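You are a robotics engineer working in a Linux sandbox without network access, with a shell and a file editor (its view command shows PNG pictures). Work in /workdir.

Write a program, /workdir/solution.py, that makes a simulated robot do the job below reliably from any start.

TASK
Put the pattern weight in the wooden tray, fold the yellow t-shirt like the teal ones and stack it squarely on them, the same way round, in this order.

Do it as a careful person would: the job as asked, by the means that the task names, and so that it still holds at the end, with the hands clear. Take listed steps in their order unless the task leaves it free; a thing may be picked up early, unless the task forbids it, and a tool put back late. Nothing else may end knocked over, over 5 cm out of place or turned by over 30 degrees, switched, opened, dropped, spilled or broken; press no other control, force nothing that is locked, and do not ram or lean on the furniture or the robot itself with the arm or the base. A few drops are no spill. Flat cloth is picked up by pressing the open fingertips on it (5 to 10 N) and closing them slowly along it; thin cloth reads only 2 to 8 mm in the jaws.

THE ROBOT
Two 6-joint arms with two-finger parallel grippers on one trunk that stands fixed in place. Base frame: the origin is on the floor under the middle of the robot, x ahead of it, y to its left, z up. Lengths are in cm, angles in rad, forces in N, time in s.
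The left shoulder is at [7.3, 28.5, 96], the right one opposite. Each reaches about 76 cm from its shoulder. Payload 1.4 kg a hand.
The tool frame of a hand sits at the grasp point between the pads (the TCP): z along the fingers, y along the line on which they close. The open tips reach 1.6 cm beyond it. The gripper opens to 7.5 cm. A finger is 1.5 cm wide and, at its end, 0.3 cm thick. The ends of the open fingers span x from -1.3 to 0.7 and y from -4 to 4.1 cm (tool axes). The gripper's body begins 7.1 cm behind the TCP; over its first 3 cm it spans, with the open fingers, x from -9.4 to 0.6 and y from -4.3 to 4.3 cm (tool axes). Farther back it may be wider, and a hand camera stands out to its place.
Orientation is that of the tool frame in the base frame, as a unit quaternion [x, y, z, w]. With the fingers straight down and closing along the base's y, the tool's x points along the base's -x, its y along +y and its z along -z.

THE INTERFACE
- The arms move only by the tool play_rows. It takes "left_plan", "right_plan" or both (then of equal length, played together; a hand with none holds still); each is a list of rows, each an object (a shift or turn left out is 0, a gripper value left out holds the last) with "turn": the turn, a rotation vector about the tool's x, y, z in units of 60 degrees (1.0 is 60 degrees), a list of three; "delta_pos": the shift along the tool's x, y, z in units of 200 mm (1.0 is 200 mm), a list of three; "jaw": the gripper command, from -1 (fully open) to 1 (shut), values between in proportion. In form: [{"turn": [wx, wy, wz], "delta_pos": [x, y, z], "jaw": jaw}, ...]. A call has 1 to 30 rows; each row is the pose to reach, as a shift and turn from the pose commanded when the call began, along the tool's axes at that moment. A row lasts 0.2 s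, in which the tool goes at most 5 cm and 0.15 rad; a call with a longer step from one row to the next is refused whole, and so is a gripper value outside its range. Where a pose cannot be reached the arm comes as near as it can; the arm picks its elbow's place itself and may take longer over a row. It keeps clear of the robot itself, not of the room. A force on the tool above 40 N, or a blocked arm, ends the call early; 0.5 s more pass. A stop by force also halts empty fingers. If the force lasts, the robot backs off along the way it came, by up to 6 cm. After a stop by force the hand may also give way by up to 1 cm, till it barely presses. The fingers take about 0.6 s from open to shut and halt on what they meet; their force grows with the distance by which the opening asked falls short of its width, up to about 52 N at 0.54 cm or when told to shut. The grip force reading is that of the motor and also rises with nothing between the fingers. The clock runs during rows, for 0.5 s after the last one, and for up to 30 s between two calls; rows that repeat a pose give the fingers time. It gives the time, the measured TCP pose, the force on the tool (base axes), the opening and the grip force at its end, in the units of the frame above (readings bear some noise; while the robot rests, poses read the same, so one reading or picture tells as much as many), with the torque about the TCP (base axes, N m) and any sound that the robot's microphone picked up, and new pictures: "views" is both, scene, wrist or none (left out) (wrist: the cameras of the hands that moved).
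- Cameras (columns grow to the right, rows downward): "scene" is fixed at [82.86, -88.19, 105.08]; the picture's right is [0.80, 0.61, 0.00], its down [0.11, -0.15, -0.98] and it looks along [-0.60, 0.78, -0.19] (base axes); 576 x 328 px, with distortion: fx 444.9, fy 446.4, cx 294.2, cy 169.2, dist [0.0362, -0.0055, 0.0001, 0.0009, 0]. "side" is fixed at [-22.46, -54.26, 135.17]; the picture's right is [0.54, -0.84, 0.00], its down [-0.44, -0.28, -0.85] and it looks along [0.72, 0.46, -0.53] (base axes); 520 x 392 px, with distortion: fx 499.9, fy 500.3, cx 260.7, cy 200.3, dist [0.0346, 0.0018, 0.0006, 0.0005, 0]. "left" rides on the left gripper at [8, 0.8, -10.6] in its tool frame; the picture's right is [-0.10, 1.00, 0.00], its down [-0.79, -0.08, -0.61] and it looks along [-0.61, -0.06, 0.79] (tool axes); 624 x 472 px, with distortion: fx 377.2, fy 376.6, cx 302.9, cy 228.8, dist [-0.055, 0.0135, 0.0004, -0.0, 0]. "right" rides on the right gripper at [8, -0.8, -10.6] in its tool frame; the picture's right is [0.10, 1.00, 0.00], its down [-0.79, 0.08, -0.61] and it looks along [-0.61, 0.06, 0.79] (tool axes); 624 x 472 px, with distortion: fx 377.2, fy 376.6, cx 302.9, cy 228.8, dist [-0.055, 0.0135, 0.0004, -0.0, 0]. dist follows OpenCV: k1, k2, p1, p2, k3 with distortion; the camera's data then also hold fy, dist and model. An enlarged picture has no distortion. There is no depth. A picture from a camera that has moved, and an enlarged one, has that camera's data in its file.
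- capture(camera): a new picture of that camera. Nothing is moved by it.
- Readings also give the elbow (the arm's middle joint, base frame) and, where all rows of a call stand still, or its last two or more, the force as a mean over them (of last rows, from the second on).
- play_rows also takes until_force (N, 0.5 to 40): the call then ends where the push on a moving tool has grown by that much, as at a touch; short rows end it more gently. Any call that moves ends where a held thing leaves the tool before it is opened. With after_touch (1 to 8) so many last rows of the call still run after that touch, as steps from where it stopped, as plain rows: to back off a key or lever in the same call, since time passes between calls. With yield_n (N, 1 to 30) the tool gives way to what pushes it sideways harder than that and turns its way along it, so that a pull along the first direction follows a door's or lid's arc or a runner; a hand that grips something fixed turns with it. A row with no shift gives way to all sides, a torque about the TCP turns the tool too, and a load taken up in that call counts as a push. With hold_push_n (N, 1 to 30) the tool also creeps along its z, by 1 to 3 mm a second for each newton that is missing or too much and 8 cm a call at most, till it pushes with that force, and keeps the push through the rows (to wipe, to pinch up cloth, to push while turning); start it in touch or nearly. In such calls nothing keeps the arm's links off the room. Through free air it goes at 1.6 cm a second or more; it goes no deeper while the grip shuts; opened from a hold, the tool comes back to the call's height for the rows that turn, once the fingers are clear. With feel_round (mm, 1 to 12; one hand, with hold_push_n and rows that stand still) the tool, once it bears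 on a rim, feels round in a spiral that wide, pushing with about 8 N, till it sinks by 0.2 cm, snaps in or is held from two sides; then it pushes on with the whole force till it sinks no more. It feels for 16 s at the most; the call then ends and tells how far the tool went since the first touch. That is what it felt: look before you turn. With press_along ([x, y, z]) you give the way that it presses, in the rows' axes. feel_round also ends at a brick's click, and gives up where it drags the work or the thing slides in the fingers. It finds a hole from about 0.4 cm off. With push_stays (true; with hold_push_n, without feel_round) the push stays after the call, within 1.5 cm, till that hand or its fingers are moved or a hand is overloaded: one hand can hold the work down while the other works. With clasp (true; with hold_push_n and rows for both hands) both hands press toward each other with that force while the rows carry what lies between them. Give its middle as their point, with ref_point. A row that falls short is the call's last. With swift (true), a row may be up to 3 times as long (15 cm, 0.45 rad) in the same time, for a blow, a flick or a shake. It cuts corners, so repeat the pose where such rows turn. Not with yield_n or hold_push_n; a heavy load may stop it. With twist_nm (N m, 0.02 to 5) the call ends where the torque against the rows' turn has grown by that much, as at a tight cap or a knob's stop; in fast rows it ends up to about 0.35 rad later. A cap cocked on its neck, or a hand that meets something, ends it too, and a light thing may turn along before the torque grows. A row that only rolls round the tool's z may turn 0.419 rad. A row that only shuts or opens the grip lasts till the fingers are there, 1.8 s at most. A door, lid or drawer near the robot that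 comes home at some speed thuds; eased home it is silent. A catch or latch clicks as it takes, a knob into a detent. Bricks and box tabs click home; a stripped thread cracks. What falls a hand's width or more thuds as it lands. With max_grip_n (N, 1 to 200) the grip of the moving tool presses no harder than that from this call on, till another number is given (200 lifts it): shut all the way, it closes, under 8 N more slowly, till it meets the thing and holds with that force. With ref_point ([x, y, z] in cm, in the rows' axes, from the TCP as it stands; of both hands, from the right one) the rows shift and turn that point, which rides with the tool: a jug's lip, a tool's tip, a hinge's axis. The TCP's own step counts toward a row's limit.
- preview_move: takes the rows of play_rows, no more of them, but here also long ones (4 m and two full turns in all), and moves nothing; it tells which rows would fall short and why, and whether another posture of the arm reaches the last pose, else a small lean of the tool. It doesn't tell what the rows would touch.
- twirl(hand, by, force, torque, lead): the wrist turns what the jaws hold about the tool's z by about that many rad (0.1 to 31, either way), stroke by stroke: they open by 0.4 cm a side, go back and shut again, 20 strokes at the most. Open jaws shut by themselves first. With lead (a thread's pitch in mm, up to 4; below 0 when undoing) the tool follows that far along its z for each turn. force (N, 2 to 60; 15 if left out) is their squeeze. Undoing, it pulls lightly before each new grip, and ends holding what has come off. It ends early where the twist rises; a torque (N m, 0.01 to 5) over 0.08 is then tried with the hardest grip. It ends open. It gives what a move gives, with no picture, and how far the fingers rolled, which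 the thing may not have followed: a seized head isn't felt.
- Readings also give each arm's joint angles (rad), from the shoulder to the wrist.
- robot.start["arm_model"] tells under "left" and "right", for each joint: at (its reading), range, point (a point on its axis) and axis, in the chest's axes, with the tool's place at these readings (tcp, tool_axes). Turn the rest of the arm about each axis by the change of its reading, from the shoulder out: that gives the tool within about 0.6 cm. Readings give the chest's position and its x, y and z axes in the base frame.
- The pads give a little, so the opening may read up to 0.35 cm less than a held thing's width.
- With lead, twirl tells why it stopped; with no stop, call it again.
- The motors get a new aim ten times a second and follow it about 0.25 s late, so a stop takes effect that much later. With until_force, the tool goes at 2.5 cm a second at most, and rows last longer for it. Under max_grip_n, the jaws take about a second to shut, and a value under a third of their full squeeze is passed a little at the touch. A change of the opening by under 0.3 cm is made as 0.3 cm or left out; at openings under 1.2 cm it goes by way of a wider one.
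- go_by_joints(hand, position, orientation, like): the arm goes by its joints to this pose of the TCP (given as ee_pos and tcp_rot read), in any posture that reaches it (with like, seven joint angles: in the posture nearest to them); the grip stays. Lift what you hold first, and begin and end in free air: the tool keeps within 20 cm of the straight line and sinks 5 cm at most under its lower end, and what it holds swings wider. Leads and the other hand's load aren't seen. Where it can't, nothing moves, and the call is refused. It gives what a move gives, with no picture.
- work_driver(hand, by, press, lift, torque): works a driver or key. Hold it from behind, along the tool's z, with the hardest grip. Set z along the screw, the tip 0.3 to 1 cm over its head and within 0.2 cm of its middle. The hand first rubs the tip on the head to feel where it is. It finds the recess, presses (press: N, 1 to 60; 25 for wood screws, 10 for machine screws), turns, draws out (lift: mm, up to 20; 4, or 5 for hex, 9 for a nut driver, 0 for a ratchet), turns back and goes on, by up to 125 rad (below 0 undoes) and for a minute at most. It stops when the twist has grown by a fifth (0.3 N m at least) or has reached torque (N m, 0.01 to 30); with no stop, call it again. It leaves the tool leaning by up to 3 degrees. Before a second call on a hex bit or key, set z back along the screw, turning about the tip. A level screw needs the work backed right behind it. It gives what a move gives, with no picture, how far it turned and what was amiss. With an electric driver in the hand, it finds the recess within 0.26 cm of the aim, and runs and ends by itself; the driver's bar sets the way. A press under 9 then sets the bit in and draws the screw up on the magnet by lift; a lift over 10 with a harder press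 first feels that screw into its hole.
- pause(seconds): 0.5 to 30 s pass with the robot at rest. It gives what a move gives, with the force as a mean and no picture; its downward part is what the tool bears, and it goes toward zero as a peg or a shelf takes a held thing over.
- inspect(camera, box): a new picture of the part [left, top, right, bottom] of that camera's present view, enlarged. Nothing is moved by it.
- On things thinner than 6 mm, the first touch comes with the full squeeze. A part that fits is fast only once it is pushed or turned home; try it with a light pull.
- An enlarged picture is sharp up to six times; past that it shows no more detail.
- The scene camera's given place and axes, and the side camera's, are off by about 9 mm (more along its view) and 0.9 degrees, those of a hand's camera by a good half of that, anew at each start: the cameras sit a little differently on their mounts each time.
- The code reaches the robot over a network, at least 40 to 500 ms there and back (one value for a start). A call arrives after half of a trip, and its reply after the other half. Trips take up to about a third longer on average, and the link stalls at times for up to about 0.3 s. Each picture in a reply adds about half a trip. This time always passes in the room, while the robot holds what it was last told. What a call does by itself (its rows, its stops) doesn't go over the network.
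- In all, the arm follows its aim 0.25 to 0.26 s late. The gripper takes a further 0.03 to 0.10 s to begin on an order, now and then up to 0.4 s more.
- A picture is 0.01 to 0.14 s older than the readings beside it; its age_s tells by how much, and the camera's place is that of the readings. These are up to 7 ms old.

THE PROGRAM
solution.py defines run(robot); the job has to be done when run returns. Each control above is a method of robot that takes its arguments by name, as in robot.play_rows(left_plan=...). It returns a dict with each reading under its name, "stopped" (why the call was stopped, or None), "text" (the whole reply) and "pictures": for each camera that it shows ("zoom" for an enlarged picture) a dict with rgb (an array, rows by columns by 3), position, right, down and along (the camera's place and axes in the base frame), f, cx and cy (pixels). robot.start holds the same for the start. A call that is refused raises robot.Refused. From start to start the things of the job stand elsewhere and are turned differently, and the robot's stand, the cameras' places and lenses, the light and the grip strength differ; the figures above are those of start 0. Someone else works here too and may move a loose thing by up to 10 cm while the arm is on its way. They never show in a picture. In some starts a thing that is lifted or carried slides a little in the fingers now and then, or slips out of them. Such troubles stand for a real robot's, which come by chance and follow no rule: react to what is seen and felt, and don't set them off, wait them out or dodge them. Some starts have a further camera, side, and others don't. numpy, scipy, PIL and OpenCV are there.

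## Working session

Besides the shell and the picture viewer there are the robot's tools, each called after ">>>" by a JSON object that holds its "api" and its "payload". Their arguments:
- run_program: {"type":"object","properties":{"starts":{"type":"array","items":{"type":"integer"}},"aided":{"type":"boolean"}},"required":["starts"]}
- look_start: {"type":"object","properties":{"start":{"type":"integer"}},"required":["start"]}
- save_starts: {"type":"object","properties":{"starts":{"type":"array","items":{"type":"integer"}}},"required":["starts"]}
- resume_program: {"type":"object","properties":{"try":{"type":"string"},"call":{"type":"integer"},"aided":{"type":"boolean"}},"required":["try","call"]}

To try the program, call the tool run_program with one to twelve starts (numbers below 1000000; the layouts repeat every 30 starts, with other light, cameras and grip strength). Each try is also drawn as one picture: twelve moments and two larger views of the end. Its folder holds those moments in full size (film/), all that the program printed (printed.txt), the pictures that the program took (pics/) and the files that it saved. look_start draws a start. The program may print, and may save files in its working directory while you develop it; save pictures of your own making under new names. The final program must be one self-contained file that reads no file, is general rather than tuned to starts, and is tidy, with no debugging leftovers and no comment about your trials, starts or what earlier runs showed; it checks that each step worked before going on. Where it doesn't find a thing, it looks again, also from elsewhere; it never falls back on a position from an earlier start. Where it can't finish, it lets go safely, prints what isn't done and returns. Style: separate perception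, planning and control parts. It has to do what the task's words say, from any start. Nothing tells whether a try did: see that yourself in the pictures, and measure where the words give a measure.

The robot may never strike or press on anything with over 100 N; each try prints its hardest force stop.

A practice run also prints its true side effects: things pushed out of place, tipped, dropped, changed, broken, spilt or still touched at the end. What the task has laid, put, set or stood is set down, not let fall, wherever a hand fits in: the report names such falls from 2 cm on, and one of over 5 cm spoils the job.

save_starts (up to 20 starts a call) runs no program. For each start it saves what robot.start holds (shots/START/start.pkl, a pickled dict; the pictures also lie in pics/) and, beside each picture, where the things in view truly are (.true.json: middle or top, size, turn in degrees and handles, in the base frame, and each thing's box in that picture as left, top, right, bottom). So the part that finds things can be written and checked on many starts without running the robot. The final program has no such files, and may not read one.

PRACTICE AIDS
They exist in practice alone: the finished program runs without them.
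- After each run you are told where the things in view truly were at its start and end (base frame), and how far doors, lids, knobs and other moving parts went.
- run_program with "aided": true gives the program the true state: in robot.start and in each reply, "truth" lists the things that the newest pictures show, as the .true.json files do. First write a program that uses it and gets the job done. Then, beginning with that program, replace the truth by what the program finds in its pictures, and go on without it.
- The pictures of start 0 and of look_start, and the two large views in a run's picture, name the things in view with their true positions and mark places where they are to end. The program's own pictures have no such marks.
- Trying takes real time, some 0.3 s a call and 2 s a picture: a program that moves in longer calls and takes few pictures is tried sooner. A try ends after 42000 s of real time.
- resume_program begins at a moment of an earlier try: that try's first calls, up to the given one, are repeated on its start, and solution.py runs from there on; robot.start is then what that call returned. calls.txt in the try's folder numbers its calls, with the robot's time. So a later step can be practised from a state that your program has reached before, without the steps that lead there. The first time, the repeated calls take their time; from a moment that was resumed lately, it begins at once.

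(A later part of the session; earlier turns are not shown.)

```bash
cd /workdir/dev; cat src/c_calib.py src/d_map.py
```

```text
# ======================================================================================
# Perception: pictures and calibration
# ======================================================================================

class View:
    """A hand camera's picture, with the arm's state when it was taken."""

    def __init__(self, hand, picture, q, way, other_q):
        self.hand, self.q, self.way, self.other_q, self.rgb = hand, q, way, other_q, picture['rgb']
        self.tones = self.free = None
        self.lens = np.array([[picture['f'], 0, picture['cx']],
                              [0, picture.get('fy', picture['f']), picture['cy']], [0, 0, 1.0]])
        self.dist = np.asarray(picture.get('dist', np.zeros(5)), float)
        place, axes = forward(hand, q)
        u, _, v = np.linalg.svd(np.stack([picture['right'], picture['down'], picture['along']], 1))
        self.mount = axes.T @ (picture['position'] - place), axes.T @ u @ v
        self.place, self.axes = np.asarray(picture['position'], float), u @ v

    def rays(self, pixels):
        """Directions of these pixels in the camera's own axes."""
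        flat = cv2.undistortPoints(np.asarray(pixels, float).reshape(-1, 1, 2), self.lens, self.dist)
        return np.column_stack([flat.reshape(-1, 2), np.ones(len(flat))])

    def on_plane(self, pixels, height):
        """Where these pixels lie on a level plane so far above the table."""
        return meet_plane(self.place, self.rays(pixels) @ self.axes.T, height)

    def project(self, points):
        local = (np.asarray(points, float) - self.place) @ self.axes
        x, y = (np.clip(local[..., i] / np.maximum(local[..., 2], 1e-3), -1.5, 1.5) for i in (0, 1))
        k1, k2, p1, p2 = self.dist[:4]
        r2 = x * x + y * y
        gain = 1 + k1 * r2 + k2 * r2 * r2
        column = x * gain + 2 * p1 * x * y + p2 * (r2 + 2 * x * x)
        row = y * gain + p1 * (r2 + 2 * y * y) + 2 * p2 * x * y
        return np.stack([self.lens[0, 2] + self.lens[0, 0] * column, self.lens[1, 2] + self.lens[1, 1] * row], -1)


def meet_plane(origins, directions, height):
    run = (TABLE_Z + height - origins[..., 2]) / np.minimum(directions[..., 2], -1e-3)
    return origins[..., :2] + run[..., None] * directions[..., :2]


class ArmModel:
    """How an arm and its camera truly stand, given what the motors read."""
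    SPREAD = np.array([0.05] * 6 + [0.005] * 6 + [0.01] * 3 + [0.5] * 3 + [1.5] * 3)
    USUAL_PLAY = np.radians([0.15, 0.12, 0.03, 0.1, 0.25, 0.47])

    def __init__(self, hand, values=np.zeros(len(SPREAD))):
        self.hand = hand
        self.offset, play, turn, self.camera_shift, self.shift = np.split(values * self.SPREAD, [6, 12, 15, 18])
        self.play = self.USUAL_PLAY + play
        self.camera_turn = rot_vec(turn)

    def tool(self, q, way):
        place, axes = forward(self.hand, q + self.offset - self.play * way)
        return place + self.shift, axes

    def joints(self, place, axes):
        """The readings at which the tool is truly at this pose, the gears' play aside."""
        return inverse(self.hand, place - self.shift, axes) - self.offset

    def mount(self, view):
        return view.mount[0] + self.camera_shift, self.camera_turn @ view.mount[1]

    def camera(self, view):
        place, axes = self.tool(view.q, view.way)
        shift, turn = self.mount(view)
        return place + axes @ shift, axes @ turn

    def locate(self, view):
        view.place, view.axes = self.camera(view)
        return view


OPEN_TIPS = np.array([[0.25, -3.88, 1.6], [0.25, 3.88, 1.6]])


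def find_gripper(views):
    """The pixels that the open gripper covers in all these views, and those of its two tips."""
    greys = [cv2.cvtColor(view.rgb, cv2.COLOR_RGB2GRAY).astype(np.float32) for view in views]
    usual = np.percentile([grey / np.percentile(grey, 75) for grey in greys], 70, axis=0)
    labels, _ = ndimage.label(ndimage.binary_opening(usual < 0.62))
    mask = np.isin(labels, [label for label in np.unique(labels[-1]) if label])
    middle = int(views[0].lens[0, 2])
    tips = []
    for first, half in ((0, mask[:, :middle]), (middle, mask[:, middle:])):
        top = int(np.argmax(half.sum(1) >= 3))
        tips.append((first + np.nonzero(half[top:top + 3])[1].mean(), top))
    return mask, np.array(tips)


def match_views(views, grippers):
    """Matching features: the two views' numbers, both rays, and whether it looks like bare table."""
    sift = cv2.SIFT_create(nfeatures=2000, contrastThreshold=0.008)
    features = []
    for view in views:
        free = ~ndimage.binary_dilation(grippers[view.hand], iterations=8)
        keys, marks = sift.detectAndCompute(cv2.cvtColor(view.rgb, cv2.COLOR_RGB2GRAY), free.astype(np.uint8))
        pixels = np.array([key.pt for key in keys]) - 0.25
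        colour = cv2.blur(view.rgb, (9, 9))[pixels[:, 1].astype(int), pixels[:, 0].astype(int)] + 8.0
        usual = np.median(view.rgb[free], axis=0) + 8.0
        bare = (np.ptp(np.log(colour / usual), axis=1) < 0.3) & (colour[:, 1] > 0.6 * usual[1])
        features.append((view.rays(pixels), np.sqrt(marks / marks.sum(1, keepdims=True)), bare,
                         view.on_plane(pixels, 1.0).astype(np.float32)))
    rng, found = np.random.default_rng(0), []
    for i, j in itertools.combinations(range(len(views)), 2):
        (rays_a, marks_a, bare_a, spots_a), (rays_b, marks_b, bare_b, spots_b) = features[i], features[j]
        likeness = marks_a @ marks_b.T
        a, b = np.arange(len(likeness)), likeness.argmax(1)
        best = likeness[a, b]
        likeness[a, b] = 0
        good = (1 - best < 0.64 * (1 - likeness.max(1))) & (np.linalg.norm(spots_a - spots_b[b], axis=1) < 14)
        a, b = a[good], b[good]
        if len(a) < 12:
            continue
        _, inliers = cv2.findEssentialMat(rays_a[a, :2], rays_b[b, :2], np.eye(3), cv2.RANSAC, 0.999, 0.003)
        if inliers is None or inliers.sum() < 10:
            continue
        a, b = a[inliers.ravel() > 0], b[inliers.ravel() > 0]
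        bare = bare_a[a] & bare_b[b]
        for group in (np.flatnonzero(bare), np.flatnonzero(~bare)):
            found += [(i, j, rays_a[a[k]], rays_b[b[k]], bare[k]) for k in rng.permutation(group)[:15]]
    return [np.array(column) for column in zip(*found)]


def calibrate(views):
    """Fit both arm models so that the views agree with each other, the table and the fingertips.

    Gives the models, the gripper masks and the typical misfit in pixels.
    """
    own = {hand: [view for view in views if view.hand == hand] for hand in HANDS}
    grippers, tips = {}, {}
    for hand in HANDS:
        grippers[hand], pixels = find_gripper(own[hand])
        tips[hand] = own[hand][0].rays(pixels)[:, :2]
    first, second, rays_a, rays_b, bare = match_views(views, grippers)
    focal, matches = views[0].lens[0, 0], len(first) + bare.sum()

    def models_of(values):
        return {hand: ArmModel(hand, part) for hand, part in zip(HANDS, np.split(values, 2))}

    def misfits(values):
        models = models_of(values)
        places, axes = map(np.array, zip(*(models[view.hand].camera(view) for view in views)))
        a, b = np.einsum('nij,nj->ni', axes[first], rays_a), np.einsum('nij,nj->ni', axes[second], rays_b)
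        base = places[second] - places[first]
        normal_a, normal_b = np.cross(base, a), np.cross(base, b)
        across = (normal_a * b).sum(1) / np.sqrt((normal_a ** 2 + normal_b ** 2).sum(1))
        apart = meet_plane(places[first], a, 0.0) - meet_plane(places[second], b, 0.0)
        along = (apart * base[:, :2]).sum(1) / np.linalg.norm(base[:, :2], axis=1) / 90.0
        fingers = []
        for hand in HANDS:
            shift, turn = models[hand].mount(own[hand][0])
            local = (OPEN_TIPS - shift) @ turn
            fingers.append((local[:, :2] / local[:, 2:] - tips[hand]).ravel())
        return np.concatenate([focal * across, focal * along[bare], focal * np.concatenate(fingers) / 1.5, values])

    values = np.zeros(2 * len(ArmModel.SPREAD))
    for step in range(16):
        now = misfits(values)
        slopes = np.column_stack([(misfits(values + 1e-3 * e) - now) / 1e-3 for e in np.eye(len(values))])
        scale = max(1.0, 20 * 0.7 ** step)
        weights = np.ones(len(now))
        weights[:matches] = 0.1 / (scale ** 2 + now[:matches] ** 2)
        values -= np.linalg.solve(slopes.T @ (slopes * weights[:, None]), slopes.T @ (weights * now))
    return models_of(values), grippers, float(np.median(np.abs(misfits(values)[:len(first)])))


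# ======================================================================================
# Perception: the table seen from above, and the things on it
# ======================================================================================

def log_tones(rgb):
    """Per pixel: redness, yellowness and brightness, as logarithms."""
    red, green, blue = np.moveaxis(np.log(rgb.astype(np.float32) + 8), -1, 0)
    return np.stack([red - green, green - blue, green], -1)


def table_tone(views, gripper):
    """The commonest light colour in one camera's views, which is the table's."""
    pixels = np.vstack([view.rgb[::4, ::4][~gripper[::4, ::4]] for view in views])
    tones = log_tones(pixels[(pixels.max(1) < 250) & (pixels[:, 1] > 0.6 * np.median(pixels[:, 1]))])
    counts, reds, yellows = np.histogram2d(tones[:, 0], tones[:, 1], bins=100, range=[[-0.5, 0.7]] * 2)
    i, j = np.unravel_index(ndimage.gaussian_filter(counts, 1.5).argmax(), counts.shape)
    return np.median(tones[np.abs(tones[:, :2] - (reds[i], yellows[j])).max(1) < 0.05], axis=0)


def is_yellow(tones):
    red, yellow = tones[..., 0], tones[..., 1]
    return (yellow > 0.3) & (yellow > 1.8 * red) & ((yellow > 0.42) | (red > 0.085))


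def is_wood(tones):
    return (tones[..., 0] > 0.14) & (tones[..., 1] < 1.8 * tones[..., 0])


def is_teal(tones):
    return tones[..., 0] < -0.19


def is_bare(tones):
    return (np.abs(tones[..., 0]) < 0.09) & (tones[..., 1] < 0.35) & (tones[..., 2] > -1.0)


def disc(radius):
    size = 2 * int(round(radius)) + 1
    return cv2.getStructuringElement(cv2.MORPH_ELLIPSE, (size, size))


def opened(mask, radius):
    return cv2.morphologyEx(mask.astype(np.uint8), cv2.MORPH_OPEN, disc(radius)) > 0


def closed(mask, radius):
    return cv2.morphologyEx(mask.astype(np.uint8), cv2.MORPH_CLOSE, disc(radius)) > 0


def grown(mask, radius):
    return cv2.dilate(mask.astype(np.uint8), disc(radius)) > 0


def blobs(mask):
    """The connected parts of a mask with their holes filled, the largest first."""
    labels, _ = ndimage.label(mask)
    sizes = np.bincount(labels.ravel())[1:]
    return [ndimage.binary_fill_holes(labels == k + 1) for k in np.argsort(-sizes)[:12]]


class Eyes:
    """Turns raw views into located ones, with colours relative to the table and the robot masked out."""

    def __init__(self, views):
        self.models, self.grippers, self.misfit = calibrate(views)
        self.whites = {hand: table_tone([view for view in views if view.hand == hand], self.grippers[hand])
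                       for hand in HANDS}
        self.mounts = {view.hand: self.models[view.hand].mount(view) for view in views}
        self.lenses = {view.hand: view.lens for view in views}

    def prepare(self, view):
        self.models[view.hand].locate(view)
        view.tones = log_tones(view.rgb) - self.whites[view.hand]
        hidden = grown(self.grippers[view.hand], 7).astype(np.uint8)
        other = other_hand(view.hand)
        for centre, radius in zip(arm_balls(other, view.other_q + self.models[other].offset), BALL_RADII):
            ahead = (centre - view.place) @ view.axes[:, 2]
            if ahead > radius:
                cv2.circle(hidden, view.project(centre).astype(int).tolist(), int(view.lens[0, 0] * (radius + 2) / ahead), 1, -1)
        view.free = hidden == 0
        return view


class TableMap:
    """Views laid onto a level plane and merged; rows run against local x, columns against local y."""

    def __init__(self, views, frame, size, scale, height):
        self.views, self.frame, self.scale, self.height = views, frame, scale, height
        self.shape = int(size[0] * scale), int(size[1] * scale)
        self.places = self.world(np.moveaxis(np.indices(self.shape), 0, -1))
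        points = np.dstack([self.places, np.full(self.shape, TABLE_Z + height)])
        self.layers, self.weights = map(np.array, zip(*(self.lay(view, points) for view in views)))
        self.seen = self.weights.sum(0) > 0
        self.tones = np.dstack([weighted_median(self.layers[..., k], self.weights) for k in range(3)])
        self.tones[~self.seen] = (0, 0, -3)

    @staticmethod
    def lay(view, points):
        pixels = view.project(points).astype(np.float32)
        distance = np.linalg.norm(points - view.place, axis=-1)
        steep = (view.place[2] - points[..., 2]) / distance
        free = cv2.remap(view.free.astype(np.uint8), pixels, None, cv2.INTER_NEAREST)
        weight = free * np.clip(steep - 0.45, 0, 1) ** 2 * 50 / distance
        return cv2.remap(view.tones, pixels, None, cv2.INTER_LINEAR), weight.astype(np.float32)

    def world(self, cells):
        return self.frame.world((np.array(self.shape) / 2 - cells) / self.scale)

    def cells(self, places):
        return np.array(self.shape) / 2 - self.frame.local(places) * self.scale

    def sample(self, image, places):
        cells = np.moveaxis(self.cells(places), -1, 0)
        return ndimage.map_coordinates(image.astype(np.float32), cells, order=1, mode='nearest')

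    def area(self, mask):
        return mask.sum() / self.scale ** 2

    def depth(self, mask):
        """The distance from the mask's outline, positive inside it."""
        inside, outside = (cv2.distanceTransform(m.astype(np.uint8), cv2.DIST_L2, 0) for m in (mask, ~mask))
        return np.where(mask, inside - 0.5, 0.5 - outside) / self.scale

    def outline(self, mask):
        contours, _ = cv2.findContours(mask.astype(np.uint8), cv2.RETR_EXTERNAL, cv2.CHAIN_APPROX_NONE)
        return self.world(max(contours, key=len)[:, 0, ::-1])

    def covered(self, frame, size):
        """The cells within a rectangle."""
        return (np.abs(frame.local(self.places)) <= np.array(size) / 2).all(-1)


def weighted_median(values, weights):
    order = np.argsort(values, axis=0)
    share = np.cumsum(np.take_along_axis(weights, order, 0), axis=0)
    middle = np.argmax(share >= share[-1] / 2, axis=0)[None]
    return np.take_along_axis(values, np.take_along_axis(order, middle, 0), 0)[0]


@dataclass
class Box:
    """A rectangle on the table: its middle and direction, and its length and width."""
    frame: Frame
    size: np.ndarray

    def corners(self):
        return self.frame.world(np.array([[1, 1], [1, -1], [-1, -1], [-1, 1]]) * self.size / 2)

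    def distance(self, places):
        beyond = np.abs(self.frame.local(places)) - self.size / 2
        return np.linalg.norm(np.maximum(beyond, 0), axis=-1) + np.minimum(beyond.max(-1), 0)


class Patch:
    """An area of any shape on a map."""

    def __init__(self, chart, mask):
        self.chart, self.mask = chart, mask
        self.depth, self.outline = chart.depth(mask), chart.outline(mask)
        self.middle, self.area = chart.places[mask].mean(0), chart.area(mask)

    def distance(self, places):
        return -self.chart.sample(self.depth, places)

    def rim(self, spacing):
        """Evenly spaced points of the smoothed outline, and its outward normals there."""
        line = ndimage.gaussian_filter1d(self.outline, 0.25 * self.chart.scale, axis=0, mode='wrap')
        run = np.concatenate([[0], np.cumsum(np.linalg.norm(np.diff(line, axis=0), axis=1))])
        points = np.column_stack([np.interp(np.arange(0, run[-1], spacing), run, line[:, i]) for i in (0, 1)])
        normals = (np.roll(points, -1, 0) - np.roll(points, 1, 0))[:, ::-1] * (1, -1)
        normals /= np.linalg.norm(normals, axis=1, keepdims=True) + 1e-9
        return points, normals * np.sign((normals * (points - self.middle)).sum())

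    def exit(self, start, direction, reach=16.0):
        """The last place within the patch on a line from the start; the start itself if there is none."""
        places = start + np.arange(0, reach, 0.1)[:, None] * direction
        inside = np.flatnonzero(self.distance(places) < 0)
        return places[inside[-1]] if len(inside) else np.array(start)

    def inner_point(self, wanted, depth):
        """The place nearest to the wanted one that lies at least so deep within the patch."""
        places = self.chart.places[self.depth >= min(depth, self.depth.max())]
        return places[np.linalg.norm(places - wanted, axis=1).argmin()]


def fit_box(outline):
    """The rectangle whose sides best follow an outline; its length is the longer side."""
    middle, size, angle = cv2.minAreaRect(outline.astype(np.float32))

    def box_of(v):
        return Box(Frame(v[:2], v[2]), v[3:])

    fits = [optimize.least_squares(lambda v: box_of(v).distance(outline), [*middle, math.radians(angle) + turn, *size],
                                   loss='cauchy', f_scale=0.3) for turn in (0.0, 0.4, -0.4)]
    box = box_of(min(fits, key=lambda fit: fit.cost).x)
    if box.size[1] > box.size[0]:
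        box = Box(Frame(box.frame.origin, box.frame.angle + math.pi / 2), box.size[::-1])
    return box


def find_table(chart, anchor):
    """The table's top as a frame on its front edge that points away from the robot."""
    bare = opened(is_bare(chart.tones), 2 * chart.scale)
    top = max(blobs(bare)[:3], key=lambda blob: chart.sample(chart.depth(blob), anchor[None])[0])
    floor = grown(opened(is_wood(chart.tones) & ~top, 1.5 * chart.scale), 2 * chart.scale)
    edge = chart.outline(top)
    edge = edge[(chart.sample(floor, edge) > 0.5) & (np.linalg.norm(edge, axis=1) < 75)]
    angles = np.radians(np.arange(-70, 70, 0.5))
    votes = [np.histogram(edge @ heading(angle), bins=np.arange(-20, 60, 0.5))[0] for angle in angles]
    i, j = np.unravel_index(ndimage.gaussian_filter(np.array(votes, float), 1).argmax(), np.shape(votes))
    return Frame(heading(angles[i]) * (-19.75 + 0.5 * j), angles[i])


TRAY_SIZE = np.array([19.0, 12.0])


def find_tray(chart, table):
    """The dark reddish rectangle of the tray's size with bare table around it, or None."""
    wood = is_wood(chart.tones) & (chart.tones[..., 2] < -0.4) & (table.local(chart.places)[..., 0] > 1)
    found = []
    for blob in blobs(opened(wood, 0.8 * chart.scale)):
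        around = grown(blob, 3 * chart.scale) & ~grown(blob, chart.scale)
        if 100 < chart.area(blob) < 320 and is_bare(chart.tones)[around].mean() > 0.4:
            hull = cv2.convexHull(np.argwhere(blob)[:, ::-1].astype(np.int32))
            box = fit_box(chart.outline(cv2.fillConvexPoly(np.zeros(chart.shape, np.uint8), hull, 1)))
            red, yellow, _ = np.median(chart.tones[blob], axis=0)
            if 8 < box.size[1] < 15 and 11 < box.size[0] < 22:
                found.append((0.01 * np.abs(box.size - TRAY_SIZE).sum() + yellow - 2 * red, box))
    return min(found, key=lambda option: option[0])[1] if found else None


WEIGHT_RADIUS = 2.4


def find_weight(chart):
    """The middle of the round brass thing of the weight's size, or None."""
    red, yellow = chart.tones[..., 0], chart.tones[..., 1]
    brass = closed(is_yellow(chart.tones), 0.4 * chart.scale).astype(np.float32)
    reach = int(4 * chart.scale)
    radius = np.linalg.norm(np.indices((2 * reach + 1,) * 2) - reach, axis=0) / chart.scale

    def ring(image, inner, outer):
        band = ((radius >= inner) & (radius < outer)).astype(np.float32)
        return cv2.filter2D(image, -1, band / band.sum())

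    rim = ring(brass, WEIGHT_RADIUS - 0.6, WEIGHT_RADIUS)
    score = rim + 0.5 * ring(brass, 0, WEIGHT_RADIUS - 0.6) - ring(brass, WEIGHT_RADIUS + 0.1, WEIGHT_RADIUS + 0.9)
    score[(ring(red + 0.5 * yellow, 0, 2.0) < 0.4) | (rim < 0.6)] = 0
    while score.max() > 0.95:
        place = chart.world(np.array(np.unravel_index(score.argmax(), score.shape)))
        if gloss(chart.views, place) > 0.29:
            return place
        score[np.linalg.norm(chart.places - place, axis=-1) < 2 * WEIGHT_RADIUS] = 0
    return None


def gloss(views, place):
    """How steeply the brightness changes around this place: much on turned brass, little on matt things."""
    chart = TableMap(views, Frame(place, 0.0), (5, 5), 8, 1.0)
    inner = np.linalg.norm(chart.places - place, axis=-1) < 1.7
    slopes = [chart.scale * np.hypot(*np.gradient(layer[..., 2]))[inner].mean()
              for layer, weight in zip(chart.layers, chart.weights) if weight[inner].min() > 0]
    return np.median(slopes) if slopes else 0.0


PILE_SIZE, PILE_HEIGHT = np.array([19.2, 17.3]), 4.0


def square_up(outline, angle):
    """The rectangle round an outline whose length lies about in this direction."""
    box = fit_box(outline)
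    frame = Frame(box.frame.origin, angle + wrap(box.frame.angle - angle, math.pi / 2))
    low, high = np.percentile(frame.local(outline), [2, 98], axis=0)
    return Box(Frame(frame.world((low + high) / 2), frame.angle), high - low)


def find_teal(chart):
    found = blobs(opened(is_teal(chart.tones), 0.6 * chart.scale))
    return found[0] if found and chart.area(found[0]) > 200 else None


def find_cloth(chart, leave_out=()):
    """The mask of the yellow shirt, or None."""
    yellow = is_yellow(chart.tones)
    for place, radius in leave_out:
        yellow &= np.linalg.norm(chart.places - place, axis=-1) > radius
    found = blobs(opened(closed(yellow, 0.3 * chart.scale), 0.4 * chart.scale))
    return found[0] if found and chart.area(found[0]) > 120 else None
```

```bash
cd /workdir/dev; cat src/e_shirt.py src/f_plan.py src/f_push.py
```

```text
# ======================================================================================
# Perception: how the shirt lies
# ======================================================================================

class Pattern:
    """The flat t-shirt: x runs from the hem's middle to the collar, y across."""
    LENGTH, HALF_WIDTH = 38.5, 13.5
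    HEM, ARMPIT, CUFF, SLEEVE_TIP, SHOULDER, NECK = np.array(
        [(0, HALF_WIDTH), (22.8, HALF_WIDTH), (22.3, 17.6), (29.0, 21.3), (34.7, 11.0), (LENGTH, 3.8)])
    SCALE, ORIGIN = 4, np.array([-25.0, -45.0])

    def __init__(self):
        half = np.array([self.HEM, self.ARMPIT, self.CUFF, self.SLEEVE_TIP, self.SHOULDER, self.NECK])
        self.outline = np.vstack([half, half[::-1] * (1, -1)])
        mask = np.zeros((85 * self.SCALE, 90 * self.SCALE), np.uint8)
        cv2.fillPoly(mask, [np.round((self.outline - self.ORIGIN)[:, ::-1] * self.SCALE).astype(np.int32)], 1)
        beyond = (ndimage.distance_transform_edt(1 - mask) - ndimage.distance_transform_edt(mask)) / self.SCALE
        slope = np.dstack(np.gradient(ndimage.gaussian_filter(beyond, 1.5)))
        self.field = np.dstack([beyond, slope / (np.linalg.norm(slope, axis=-1, keepdims=True) + 1e-6)])

    def lookup(self, points):
        """For points in the pattern's frame: how far outside its outline, and the outline's normal."""
        cells = np.clip(np.round((points - self.ORIGIN) * self.SCALE).astype(int), 0, np.array(self.field.shape[:2]) - 1)
        found = self.field[cells[..., 0], cells[..., 1]]
        return found[..., 0], found[..., 1:]

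    def agreement(self, points, normals):
        """How well outline points follow the pattern's; those inside it may be folds and cost nothing."""
        beyond, own = self.lookup(points)
        along = np.clip((own * normals).sum(-1), 0, 1) ** 6
        return np.exp(-beyond ** 2 / 1.6) * along - 0.3 * np.clip(beyond - 0.7, 0, 4)

    def fit(self, patch, angles=np.radians(np.arange(0, 360, 6))):
        """The frame in which the pattern best explains a patch of cloth, and the length of outline that it explains."""
        points, normals = patch.rim(1.0)
        middle = np.array([0.55 * self.LENGTH, 0.0])

        def best_of(angles, centre, offsets):
            grid = np.array(list(itertools.product(offsets, repeat=2)))
            results = []
            for angle in angles:
                frame = Frame(centre, angle)
                scores = self.agreement(frame.local(points) + middle - grid[:, None], normals @ rot_z(angle)[:2, :2]).sum(1)
                results.append((scores.max(), angle, frame.world(grid[scores.argmax()])))
            return sorted(results, key=lambda result: -result[0])

        rough = best_of(angles, patch.middle, np.arange(-9, 9.1, 1.0))[:4]
        fine = [best_of(angle + np.radians(np.arange(-4, 5)), centre, np.arange(-1.25, 1.3, 0.25))[0] for _, angle, centre in rough]
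        score, angle, centre = max(fine, key=lambda result: result[0])
        return Frame(Frame(centre, angle).world(-middle), angle), score


PATTERN = Pattern()


# ======================================================================================
# Planning: tool poses, paths and viewpoints
# ======================================================================================

class Unfinished(Exception):
    """A step of the job cannot be done."""


class Blocked(Exception):
    """A move cannot be made, or the robot ended it early."""


def mirrored(hand, degrees):
    """Joint angles from a posture given for both arms alike, with the azimuth counted inward."""
    side = SIDE[hand]
    return np.radians(degrees) * (-side, 1, 1, 1, side, side)


REST = {'left': mirrored('left', (0, -25, 118, 70, 0, 0)), 'right': mirrored('right', (-28, -25, 118, 70, 0, 0))}
SURVEY = (((20, 20, 90, 65, 0, 0), (-20, 20, 90, 65, 0, 0)),
          ((60, 20, 100, 80, 60, 35), (-40, 20, 70, 80, 0, 105)),
          ((70, 0, 85, 80, 40, 105), (-30, 0, 95, 80, 45, 80)),
          ((35, 35, 70, 75, -10, -50), (-40, 0, 85, 80, -20, -105)),
          ((35, 20, 60, 80, -40, -105), (-35, 0, 100, 80, -50, -70)),
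          ((10, 10, 65, 80, -55, -105), (-20, 0, 70, 80, -60, -105)),
          ((-10, 0, 100, 80, -20, -105), (20, 20, 60, 80, -40, -105)),
          ((-5, 10, 100, 60, -30, -70), (20, 35, 70, 75, -10, -50)),
          ((15, 45, 55, 55, 15, 20), (50, 20, 100, 80, 55, 45)),
          ((5, 0, 100, 80, 0, 0), (65, 0, 85, 80, 50, 105)),
          ((28, 0, 100, 80, 40, 70), (15, 45, 55, 55, 15, 20)))


@dataclass
class Pose:
    """Where the fingertips are and how the tool is turned.

    The fingers point by tilt toward the direction yaw; they close across it, and level unless there is a lean.
    """
    tip: np.ndarray
    yaw: float
    tilt: float = 0.0
    lean: float = 0.0

    def axes(self):
        return rot_z(self.yaw) @ rot_y(-self.tilt) @ TOOL_DOWN @ rot_x(self.lean)

    def angles(self):
        return np.array([self.yaw, self.tilt, self.lean])

    def slant(self):
        """The angle between the fingers and straight down."""
        return math.acos(math.cos(self.tilt) * math.cos(self.lean))

    def moved(self, shift):
        return Pose(self.tip + shift, *self.angles())

    def toward(self, other, share):
        return Pose(self.tip + share * (other.tip - self.tip), *(self.angles() + share * (other.angles() - self.angles())))


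def shifted(poses, shift):
    return {hand: pose.moved(shift) for hand, pose in poses.items()}


def outward(hand, place):
    return bearing(place[:2] - SHOULDER[hand][:2])


def reach_distance(hand, places):
    return np.linalg.norm(np.asarray(places)[..., :2] - SHOULDER[hand][:2], axis=-1)


def closing_yaw(hand, place, closing):
    """The more comfortable of the two yaws at which the fingers close along this direction."""
    return outward(hand, place) + wrap(closing + math.pi / 2 - outward(hand, place), math.pi)


class Reach:
    """Finds joint angles and tool orientations for the calibrated arms; an arm that is not named rests."""
    JOINT_MARGIN, BODY_GAP, ARM_GAP, RESTING_GAP, TABLE_GAP = 0.07, 0.5, 2.2, 5.5, 0.3
    TOLERANCE = 0.03
    LOOSE, LEVEL, FIRM = np.array([1.0, 1.0, 1.5]), np.array([1.0, 1.0, 5.0]), np.array([6.0, 1.0, 5.0])

    def __init__(self, models):
        self.models = models
        self.resting = {hand: arm_balls(hand, REST[hand]) for hand in HANDS}

    def joints(self, hand, pose):
        axes = pose.axes()
        return self.models[hand].joints(pose.tip - TIP_Z * axes[:, 2], axes)

    def pose(self, hand, q):
        place, axes = self.models[hand].tool(q, 0)
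        yaw, tilt, lean = Rotation.from_matrix(axes @ TOOL_DOWN).as_euler('ZYX')
        return Pose(place + TIP_Z * axes[:, 2], outward(hand, place) + wrap(yaw - outward(hand, place)), -tilt, -lean)

    def strains(self, poses):
        """By how much these poses overstep each limit, in rad or what is like it; 0 where they don't."""
        balls, found = dict(self.resting), []
        for hand, pose in poses.items():
            q = self.joints(hand, pose)
            balls[hand] = arm_balls(hand, q + self.models[hand].offset)
            found += [self.JOINT_MARGIN - joint_margins(q), [(self.BODY_GAP - body_gap(balls[hand])) / 15,
                                                             (self.TABLE_GAP - lowest_point(balls[hand], 13)) / 15]]
        least = self.ARM_GAP if len(poses) == 2 else self.RESTING_GAP
        found.append((least - ball_gaps(balls['left'], balls['right']).min(1)) / 15)
        return np.maximum(np.concatenate(found), 0)

    def reaches(self, poses):
        return self.strains(poses).max() < self.TOLERANCE

    def settle(self, wanted, stiffness=LOOSE, start=None):
        """Poses at the wanted places, turned as little from the wanted orientations as the arms need, or None."""
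        if not self.strains(wanted).any():
            return wanted
        aim, weights = np.concatenate([pose.angles() for pose in wanted.values()]), np.tile(stiffness, len(wanted))

        def poses_at(angles):
            return {hand: Pose(wanted[hand].tip, *own) for hand, own in zip(wanted, angles.reshape(-1, 3))}

        def misfits(angles):
            return np.concatenate([weights * (angles - aim), 25 * self.strains(poses_at(angles))])

        easy = {hand: Pose(pose.tip, outward(hand, pose.tip), 0.6) for hand, pose in wanted.items()}
        for first in (start or wanted, easy):
            angles = np.concatenate([first[hand].angles() for hand in wanted])
            poses = poses_at(optimize.least_squares(misfits, angles, xtol=2e-3, ftol=2e-3, max_nfev=25).x)
            if self.reaches(poses):
                return poses
        return None

    def track(self, rows, stiffness, start):
        """Settled poses for a list of wanted ones, each sought from the one before."""
        track = [start]
        for wanted in rows:
            poses = self.settle(wanted, stiffness, track[-1])
            if poses is None:
                raise Blocked(f'{[np.round(pose.tip).tolist() for pose in wanted.values()]} is out of reach')
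            track.append(poses)
        return track[1:]


def rows_through(stations, speed):
    """Evenly paced poses per hand, one for each row, along stations of which the first is the present one."""
    keys = np.array([[[*station[hand].tip, *station[hand].angles()] for hand in stations[0]] for station in stations])
    legs = np.linalg.norm(np.diff(keys, axis=0) * (1, 1, 1, 15, 10, 10), axis=2).max(1)
    run = np.concatenate([[0], np.cumsum(legs + 1e-6)])
    steps = math.ceil(run[-1] / speed / 0.2) + 1
    pace = np.cumsum(np.minimum(np.minimum(np.arange(steps), np.arange(steps)[::-1]) + 0.7, 2.0))
    values = interpolate.interp1d(run / run[-1], keys, axis=0)(pace / pace[-1])
    return [{hand: Pose(own[:3], *own[3:]) for hand, own in zip(stations[0], row)} for row in values]


def joint_path(starts, goals, clearance):
    """An eased path of joint angles per hand, raised where it would dip toward the table."""
    steps = 2
    for hand, goal in goals.items():
        way = length(forward(hand, goal)[0] - forward(hand, starts[hand])[0])
        steps = max(steps, math.ceil(way / 6), math.ceil(length(goal - starts[hand]) / 0.24))
    paths = {}
    for hand, goal in goals.items():
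        floor = min(clearance, *(lowest_point(arm_balls(hand, q)) for q in (starts[hand], goal)))
        paths[hand] = []
        for i in range(steps):
            q = starts[hand] + ease((i + 1) / steps) * (goal - starts[hand])
            for _ in range(30):
                if lowest_point(arm_balls(hand, q)) > floor - 0.01:
                    break
                q = q - (0, 0.015, 0.005, 0, 0, 0)
            paths[hand].append(q)
    return paths


def least_gap(starts, paths):
    steps = len(next(iter(paths.values())))
    return min(arm_gap({**starts, **{hand: path[i] for hand, path in paths.items()}}) for i in range(steps))


class Viewpoints:
    """Chooses arm postures from which the hand cameras see given places well."""

    def __init__(self, eyes, allowed):
        self.eyes, self.options = eyes, []
        postures = itertools.product(range(-50, 81, 10), ((0, 65), (0, 85), (0, 100), (20, 50), (20, 70), (20, 90), (40, 40), (40, 60), (55, 35)),
                                     (60, 80), range(-60, 61, 20), (-105, -70, -35, 0, 35, 70, 105))
        for (azimuth, arm, *wrist), hand in itertools.product(postures, HANDS):
            q = mirrored(hand, (azimuth, *arm, *wrist))
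            place, axes = eyes.models[hand].tool(q, 0)
            shift, turn = eyes.mounts[hand]
            if (axes @ turn)[2, 2] < -0.8 and place[2] > TABLE_Z + 18 and allowed(arm_balls(hand, q)[10:]):
                if arm_gap({**REST, hand: q}) > 5 and body_gap(arm_balls(hand, q)) > 1:
                    self.options.append((hand, q, place + axes @ shift, axes @ turn))
        self.places, self.axes = (np.array([option[i] for option in self.options]) for i in (2, 3))
        self.is_left = np.array([option[0] == 'left' for option in self.options])

    def quality(self, points):
        """How well each option sees each point, from 0 to 1."""
        offsets = points - self.places[:, None]
        local, distance = offsets @ self.axes, np.linalg.norm(offsets, axis=-1)
        visible = np.zeros(distance.shape, bool)
        for hand, own in zip(HANDS, (self.is_left, ~self.is_left)):
            free = np.pad(~grown(self.eyes.grippers[hand], 16)[10:-10, 10:-10], 10)
            pixels = (local[own] / np.maximum(local[own][..., 2:], 1e-3)) @ self.eyes.lenses[hand].T
            visible[own] = free[np.clip(pixels[..., 1], 0, free.shape[0] - 1).astype(int),
                                np.clip(pixels[..., 0], 0, free.shape[1] - 1).astype(int)]
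        return visible * np.clip((-offsets[..., 2] / distance - 0.6) / 0.4, 0, 1) * np.minimum(1, 42 / distance)

    def choose(self, centre, radius, count, hands=HANDS):
        """So many postures, from different places, that together cover this disc on the table."""
        grid = np.array(list(itertools.product(np.linspace(-1, 1, 13), repeat=2)))
        points = np.array([at_height(centre + radius * g, 1.0) for g in grid if length(g) <= 1.01])
        quality = self.quality(points) * np.array([option[0] in hands for option in self.options])[:, None]
        covered, fresh, chosen = np.zeros(len(points)), np.ones(len(quality)), []
        for _ in range(count):
            best = int(np.argmax(fresh * ((1 - np.exp(-1.5 * quality)) @ np.exp(-1.5 * covered))))
            covered += quality[best]
            fresh *= np.clip(np.linalg.norm(self.places - self.places[best], axis=1) / 9, 0, 1)
            chosen.append(self.options[best][:2])
        return chosen


class Terrain:
    """A coarse grid of the table, for carrying something low and around what lies there."""
    STEP = 2.0

    def __init__(self, table, obstacles):
        """Each obstacle is a function that gives the distance to it, and its height."""
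        self.places = np.stack(np.meshgrid(np.arange(10, 80, self.STEP), np.arange(-70, 60, self.STEP), indexing='ij'), -1)
        self.edge = table.local(self.places)[..., 0]
        distances = np.array([distance(self.places) for distance, _ in obstacles])
        self.room = np.minimum(distances.min(0), self.edge)
        self.heights = np.max([height * np.clip((7.5 - d) / 3, 0, 1) for d, (_, height) in zip(distances, obstacles)], axis=0)

    def cell(self, place):
        return int(np.linalg.norm(self.places - place, axis=-1).argmin())

    def handover(self, start):
        """A free spot that both hands reach with ease."""
        far = np.max([reach_distance(hand, self.places) for hand in HANDS], axis=0)
        cost = np.maximum(far, 50) + 0.15 * np.linalg.norm(self.places - start, axis=-1) + 6 * np.maximum(7 - self.room, 0)
        return self.places.reshape(-1, 2)[cost.argmin()]

    def route(self, hand, start, goal):
        """Places from start to goal, and the height that has to be cleared at each."""
        out = reach_distance(hand, self.places)
        cost = (1 + 2 * self.heights + 5 * np.maximum(4 - self.edge, 0) + 3 * np.maximum(out - 59, 0) + 3 * np.maximum(24 - out, 0)).ravel()
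        index = np.arange(cost.size).reshape(out.shape)
        links = [(index[:-1], index[1:], 1.0), (index[:, :-1], index[:, 1:], 1.0),
                 (index[:-1, :-1], index[1:, 1:], 1.41), (index[:-1, 1:], index[1:, :-1], 1.41)]
        a, b, size = (np.concatenate([np.broadcast_to(link[i], link[0].shape).ravel() for link in links]) for i in range(3))
        graph = sparse.csr_matrix((size * (cost[a] + cost[b]), (a, b)), shape=(cost.size,) * 2)
        previous = sparse.csgraph.dijkstra(graph, directed=False, indices=self.cell(goal), return_predecessors=True)[1]
        cells = [self.cell(start)]
        while previous[cells[-1]] >= 0:
            cells.append(previous[cells[-1]])
        places = np.vstack([start, start, self.places.reshape(-1, 2)[cells[1:-1]], goal, goal])
        places[1:-1] = ndimage.uniform_filter1d(places, 3, axis=0)[1:-1]
        return places, self.heights.ravel()[[self.cell(place) for place in places]]


def choose_site(table, obstacles):
    """Where to spread the shirt: a frame at the place of its collar that points toward its hem."""
    body = np.array(list(itertools.product(np.linspace(2.5, PATTERN.LENGTH + 1, 8), np.linspace(-14, 14, 7))))
    sleeves = np.array(list(itertools.product((9, 16), (-19, -16, 16, 19))))
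    best = []
    for x, y, angle in itertools.product(np.arange(23, 46, 1.0), np.arange(-30, 31, 1.5), np.radians(np.arange(-50, 51, 10))):
        site = Frame(np.array([x, y]), angle)
        far = max(reach_distance(hand, site.world((PATTERN.LENGTH - 3, 8 * SIDE[hand]))) for hand in HANDS)
        shoulders = {hand: site.world((4, 11 * SIDE[hand])) for hand in HANDS}
        cost = far + 12 * abs(wrap(angle - table.angle))
        cost += sum(1.5 * max(28 - reach_distance(hand, place), 0) + 3 * max(27 - place[0], 0) for hand, place in shoulders.items())
        for points, weight in ((site.world(body), 8.0), (site.world(sleeves), 2.0)):
            room = min(table.local(points)[:, 0].min(), *(box.distance(points).min() for box in obstacles))
            cost += weight * max(1.5 - room, 0)
        best.append((cost, site))
    return min(best, key=lambda option: option[0])[1]


def far_corners(patch):
    """Two points of a heap that stick out and lie far apart."""
    points, _ = patch.rim(0.5)
    around = cv2.filter2D(patch.mask.astype(np.float32), -1, disc(3.5 * patch.chart.scale) / disc(3.5 * patch.chart.scale).sum())
    sharp = 0.5 - patch.chart.sample(around, points)
    score = np.linalg.norm(points[:, None] - points, axis=-1) + 25 * (sharp[:, None] + sharp)
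    return points[list(np.unravel_index(score.argmax(), score.shape))]


# ======================================================================================
# Planning: sliding the pile of folded shirts
# ======================================================================================

@dataclass
class Stroke:
    """A push on the pile: in which quarter of its frame, how far to the right of its middle, and how far."""
    quarter: int
    offset: float
    distance: float


class Pusher:
    """Plans pushes with the shut fingertips, which go ahead of the hand so that they touch the lowest shirt only."""
    GYRATION = 7.2
    RUN_UP, TIP_HEIGHT, LEAD, LEAST_LEAD = 2.5, 0.7, 0.55, 0.1
    RADII, ANGLES = np.arange(20, 72, 2.5), np.radians(np.arange(-180, 181, 15))
    SLANTS = sorted(itertools.product(np.arange(-0.6, 0.7, 0.15), (0.55, 0.4, 0.25, 0.1, 0.7, 0.85)),
                    key=lambda slant: abs(slant[0]) + 4 * abs(slant[1] - 0.55))

    def __init__(self, reach, hand):
        self.reach, self.hand = reach, hand
        leads = [[self.best_lead(SHOULDER[hand][:2] + (radius, 0), angle) for angle in self.ANGLES] for radius in self.RADII]
        self.leads = interpolate.RegularGridInterpolator((self.RADII, self.ANGLES), leads, bounds_error=False, fill_value=-1.0)

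    def pose(self, place, direction, side, tilt=0.0, lead=LEAD):
        """The pose that pushes at this place with the back of one finger or the other."""
        yaw = outward(self.hand, place) + wrap(direction + side * math.pi / 2 - outward(self.hand, place))
        return Pose(at_height(place - 0.3 * heading(direction), self.TIP_HEIGHT), yaw, tilt, side * lead)

    def best_lead(self, place, direction):
        for (tilt, lead), side in itertools.product(self.SLANTS, (1, -1)):
            if joint_margins(self.reach.joints(self.hand, self.pose(place, direction, side, tilt, lead))).min() > Reach.JOINT_MARGIN:
                return min(lead, self.LEAD)
        return -1.0

    def advance(self, states, quarter, offset, distance):
        """The pile's x, y and angle after a push, where it is touched then, and the push's direction."""
        turn = offset * np.maximum(distance, 0) / self.GYRATION ** 2
        direction = states[..., 2] + quarter * math.pi / 2
        middle = states[..., :2] + (distance * np.sinc(turn / 2 / math.pi))[..., None] * headings(direction + turn / 2)
        direction = direction + turn
        touch = middle - (PILE_SIZE[quarter % 2] / 2)[..., None] * headings(direction) - offset[..., None] * headings(direction + math.pi / 2)
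        return np.concatenate([middle, (states[..., 2] + turn)[..., None]], -1), touch, direction

    def plan(self, start, miss, crowding):
        """A few strokes that bring the pile to where its miss is small.

        Both functions take rows of the pile's x, y and angle; crowding also takes where it is touched.
        """
        options = np.array(list(itertools.product(range(4), (0, -1.3, 1.3, -2.6, 2.6, -4, 4), (1.5, 3, 4.5, 6, 8, 10))))
        options = options[(options[:, 0] != 2) | (np.abs(options[:, 1]) < 2)]
        quarter, offset, distance = options[:, 0].astype(int), options[:, 1], options[:, 2]
        states, costs, plans = np.array([[*start.origin, start.angle]]), np.zeros(1), [[]]
        best = (8 * miss(states)[0], [])
        for _ in range(5):
            cost = costs[:, None] + 5.0 + distance * (0.4 + 0.05 * np.abs(offset))
            for share in (-self.RUN_UP / distance, 0.5, 1.0):
                after, touch, direction = self.advance(states[:, None], quarter, offset, share * distance)
                away = touch - SHOULDER[self.hand][:2]
                lead = self.leads(np.stack([np.linalg.norm(away, axis=-1), wrap(direction - np.arctan2(away[..., 1], away[..., 0]))], -1))
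                cost = cost + (self.LEAD - lead) * (2 + distance) + 100 * (lead < self.LEAST_LEAD) + 10 * crowding(after, touch)
            order = np.argsort(cost + 2.0 * miss(after), axis=None)[:4000]
            order = order[np.sort(np.unique(np.round(after.reshape(-1, 3)[order] / (2, 2, 0.12)), axis=0, return_index=True)[1])[:250]]
            order = np.append(order, np.argmin(cost + 8 * miss(after)))
            states, costs = after.reshape(-1, 3)[order], cost.ravel()[order]
            plans = [plans[k // len(options)] + [k % len(options)] for k in order]
            best = min(best, (costs[-1] + 8 * miss(states[-1]), plans[-1]))
        return [Stroke(quarter[k], offset[k], distance[k]) for k in best[1]]

    def rows(self, frame, stroke):
        """The poses of a stroke from its run-up on."""
        distances = np.linspace(-self.RUN_UP, stroke.distance, math.ceil((stroke.distance + self.RUN_UP) / 1.2) + 1)
        same = np.ones(len(distances), int)
        _, places, directions = self.advance(np.array([*frame.origin, frame.angle]), stroke.quarter * same, stroke.offset * same, distances)
        options = []
        for side in (1, -1):
            track = []
            for place, direction in zip(places, directions):
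                poses = self.reach.settle({self.hand: self.pose(place, direction, side)}, np.array([3.0, 0.7, 2.0]), track[-1] if track else None)
                if poses is None or side * poses[self.hand].lean < 0:
                    break
                track.append(poses)
            turned = [abs(wrap(poses[self.hand].yaw - outward(self.hand, places[0]))) for poses in track]
            options.append((max(turned, default=0) - len(track), side, track))
        track = min(options)[2]
        if len(track) < 4:
            raise Blocked('the pile cannot be pushed from that side')
        return track


def on_pile(states, along, across):
    """Where a point of the pile lies, for rows of its x, y and angle."""
    return states[..., :2] + along * headings(states[..., 2]) + across * headings(states[..., 2] + math.pi / 2)


def laying_miss(states):
    """By how much the pile is not where both hands can lay a shirt on it."""
    beyond = [abs(wrap(states[..., 2])) * 15 - 6]
    for hand in HANDS:
        near, far = (on_pile(states, along, 7 * SIDE[hand]) for along in (-9, 9))
        beyond += [reach_distance(hand, far) - 65.5, reach_distance(hand, near) - 58, 28 - near[..., 0], 25 - reach_distance(hand, near)]
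    return np.maximum(beyond, 0).sum(0)
```

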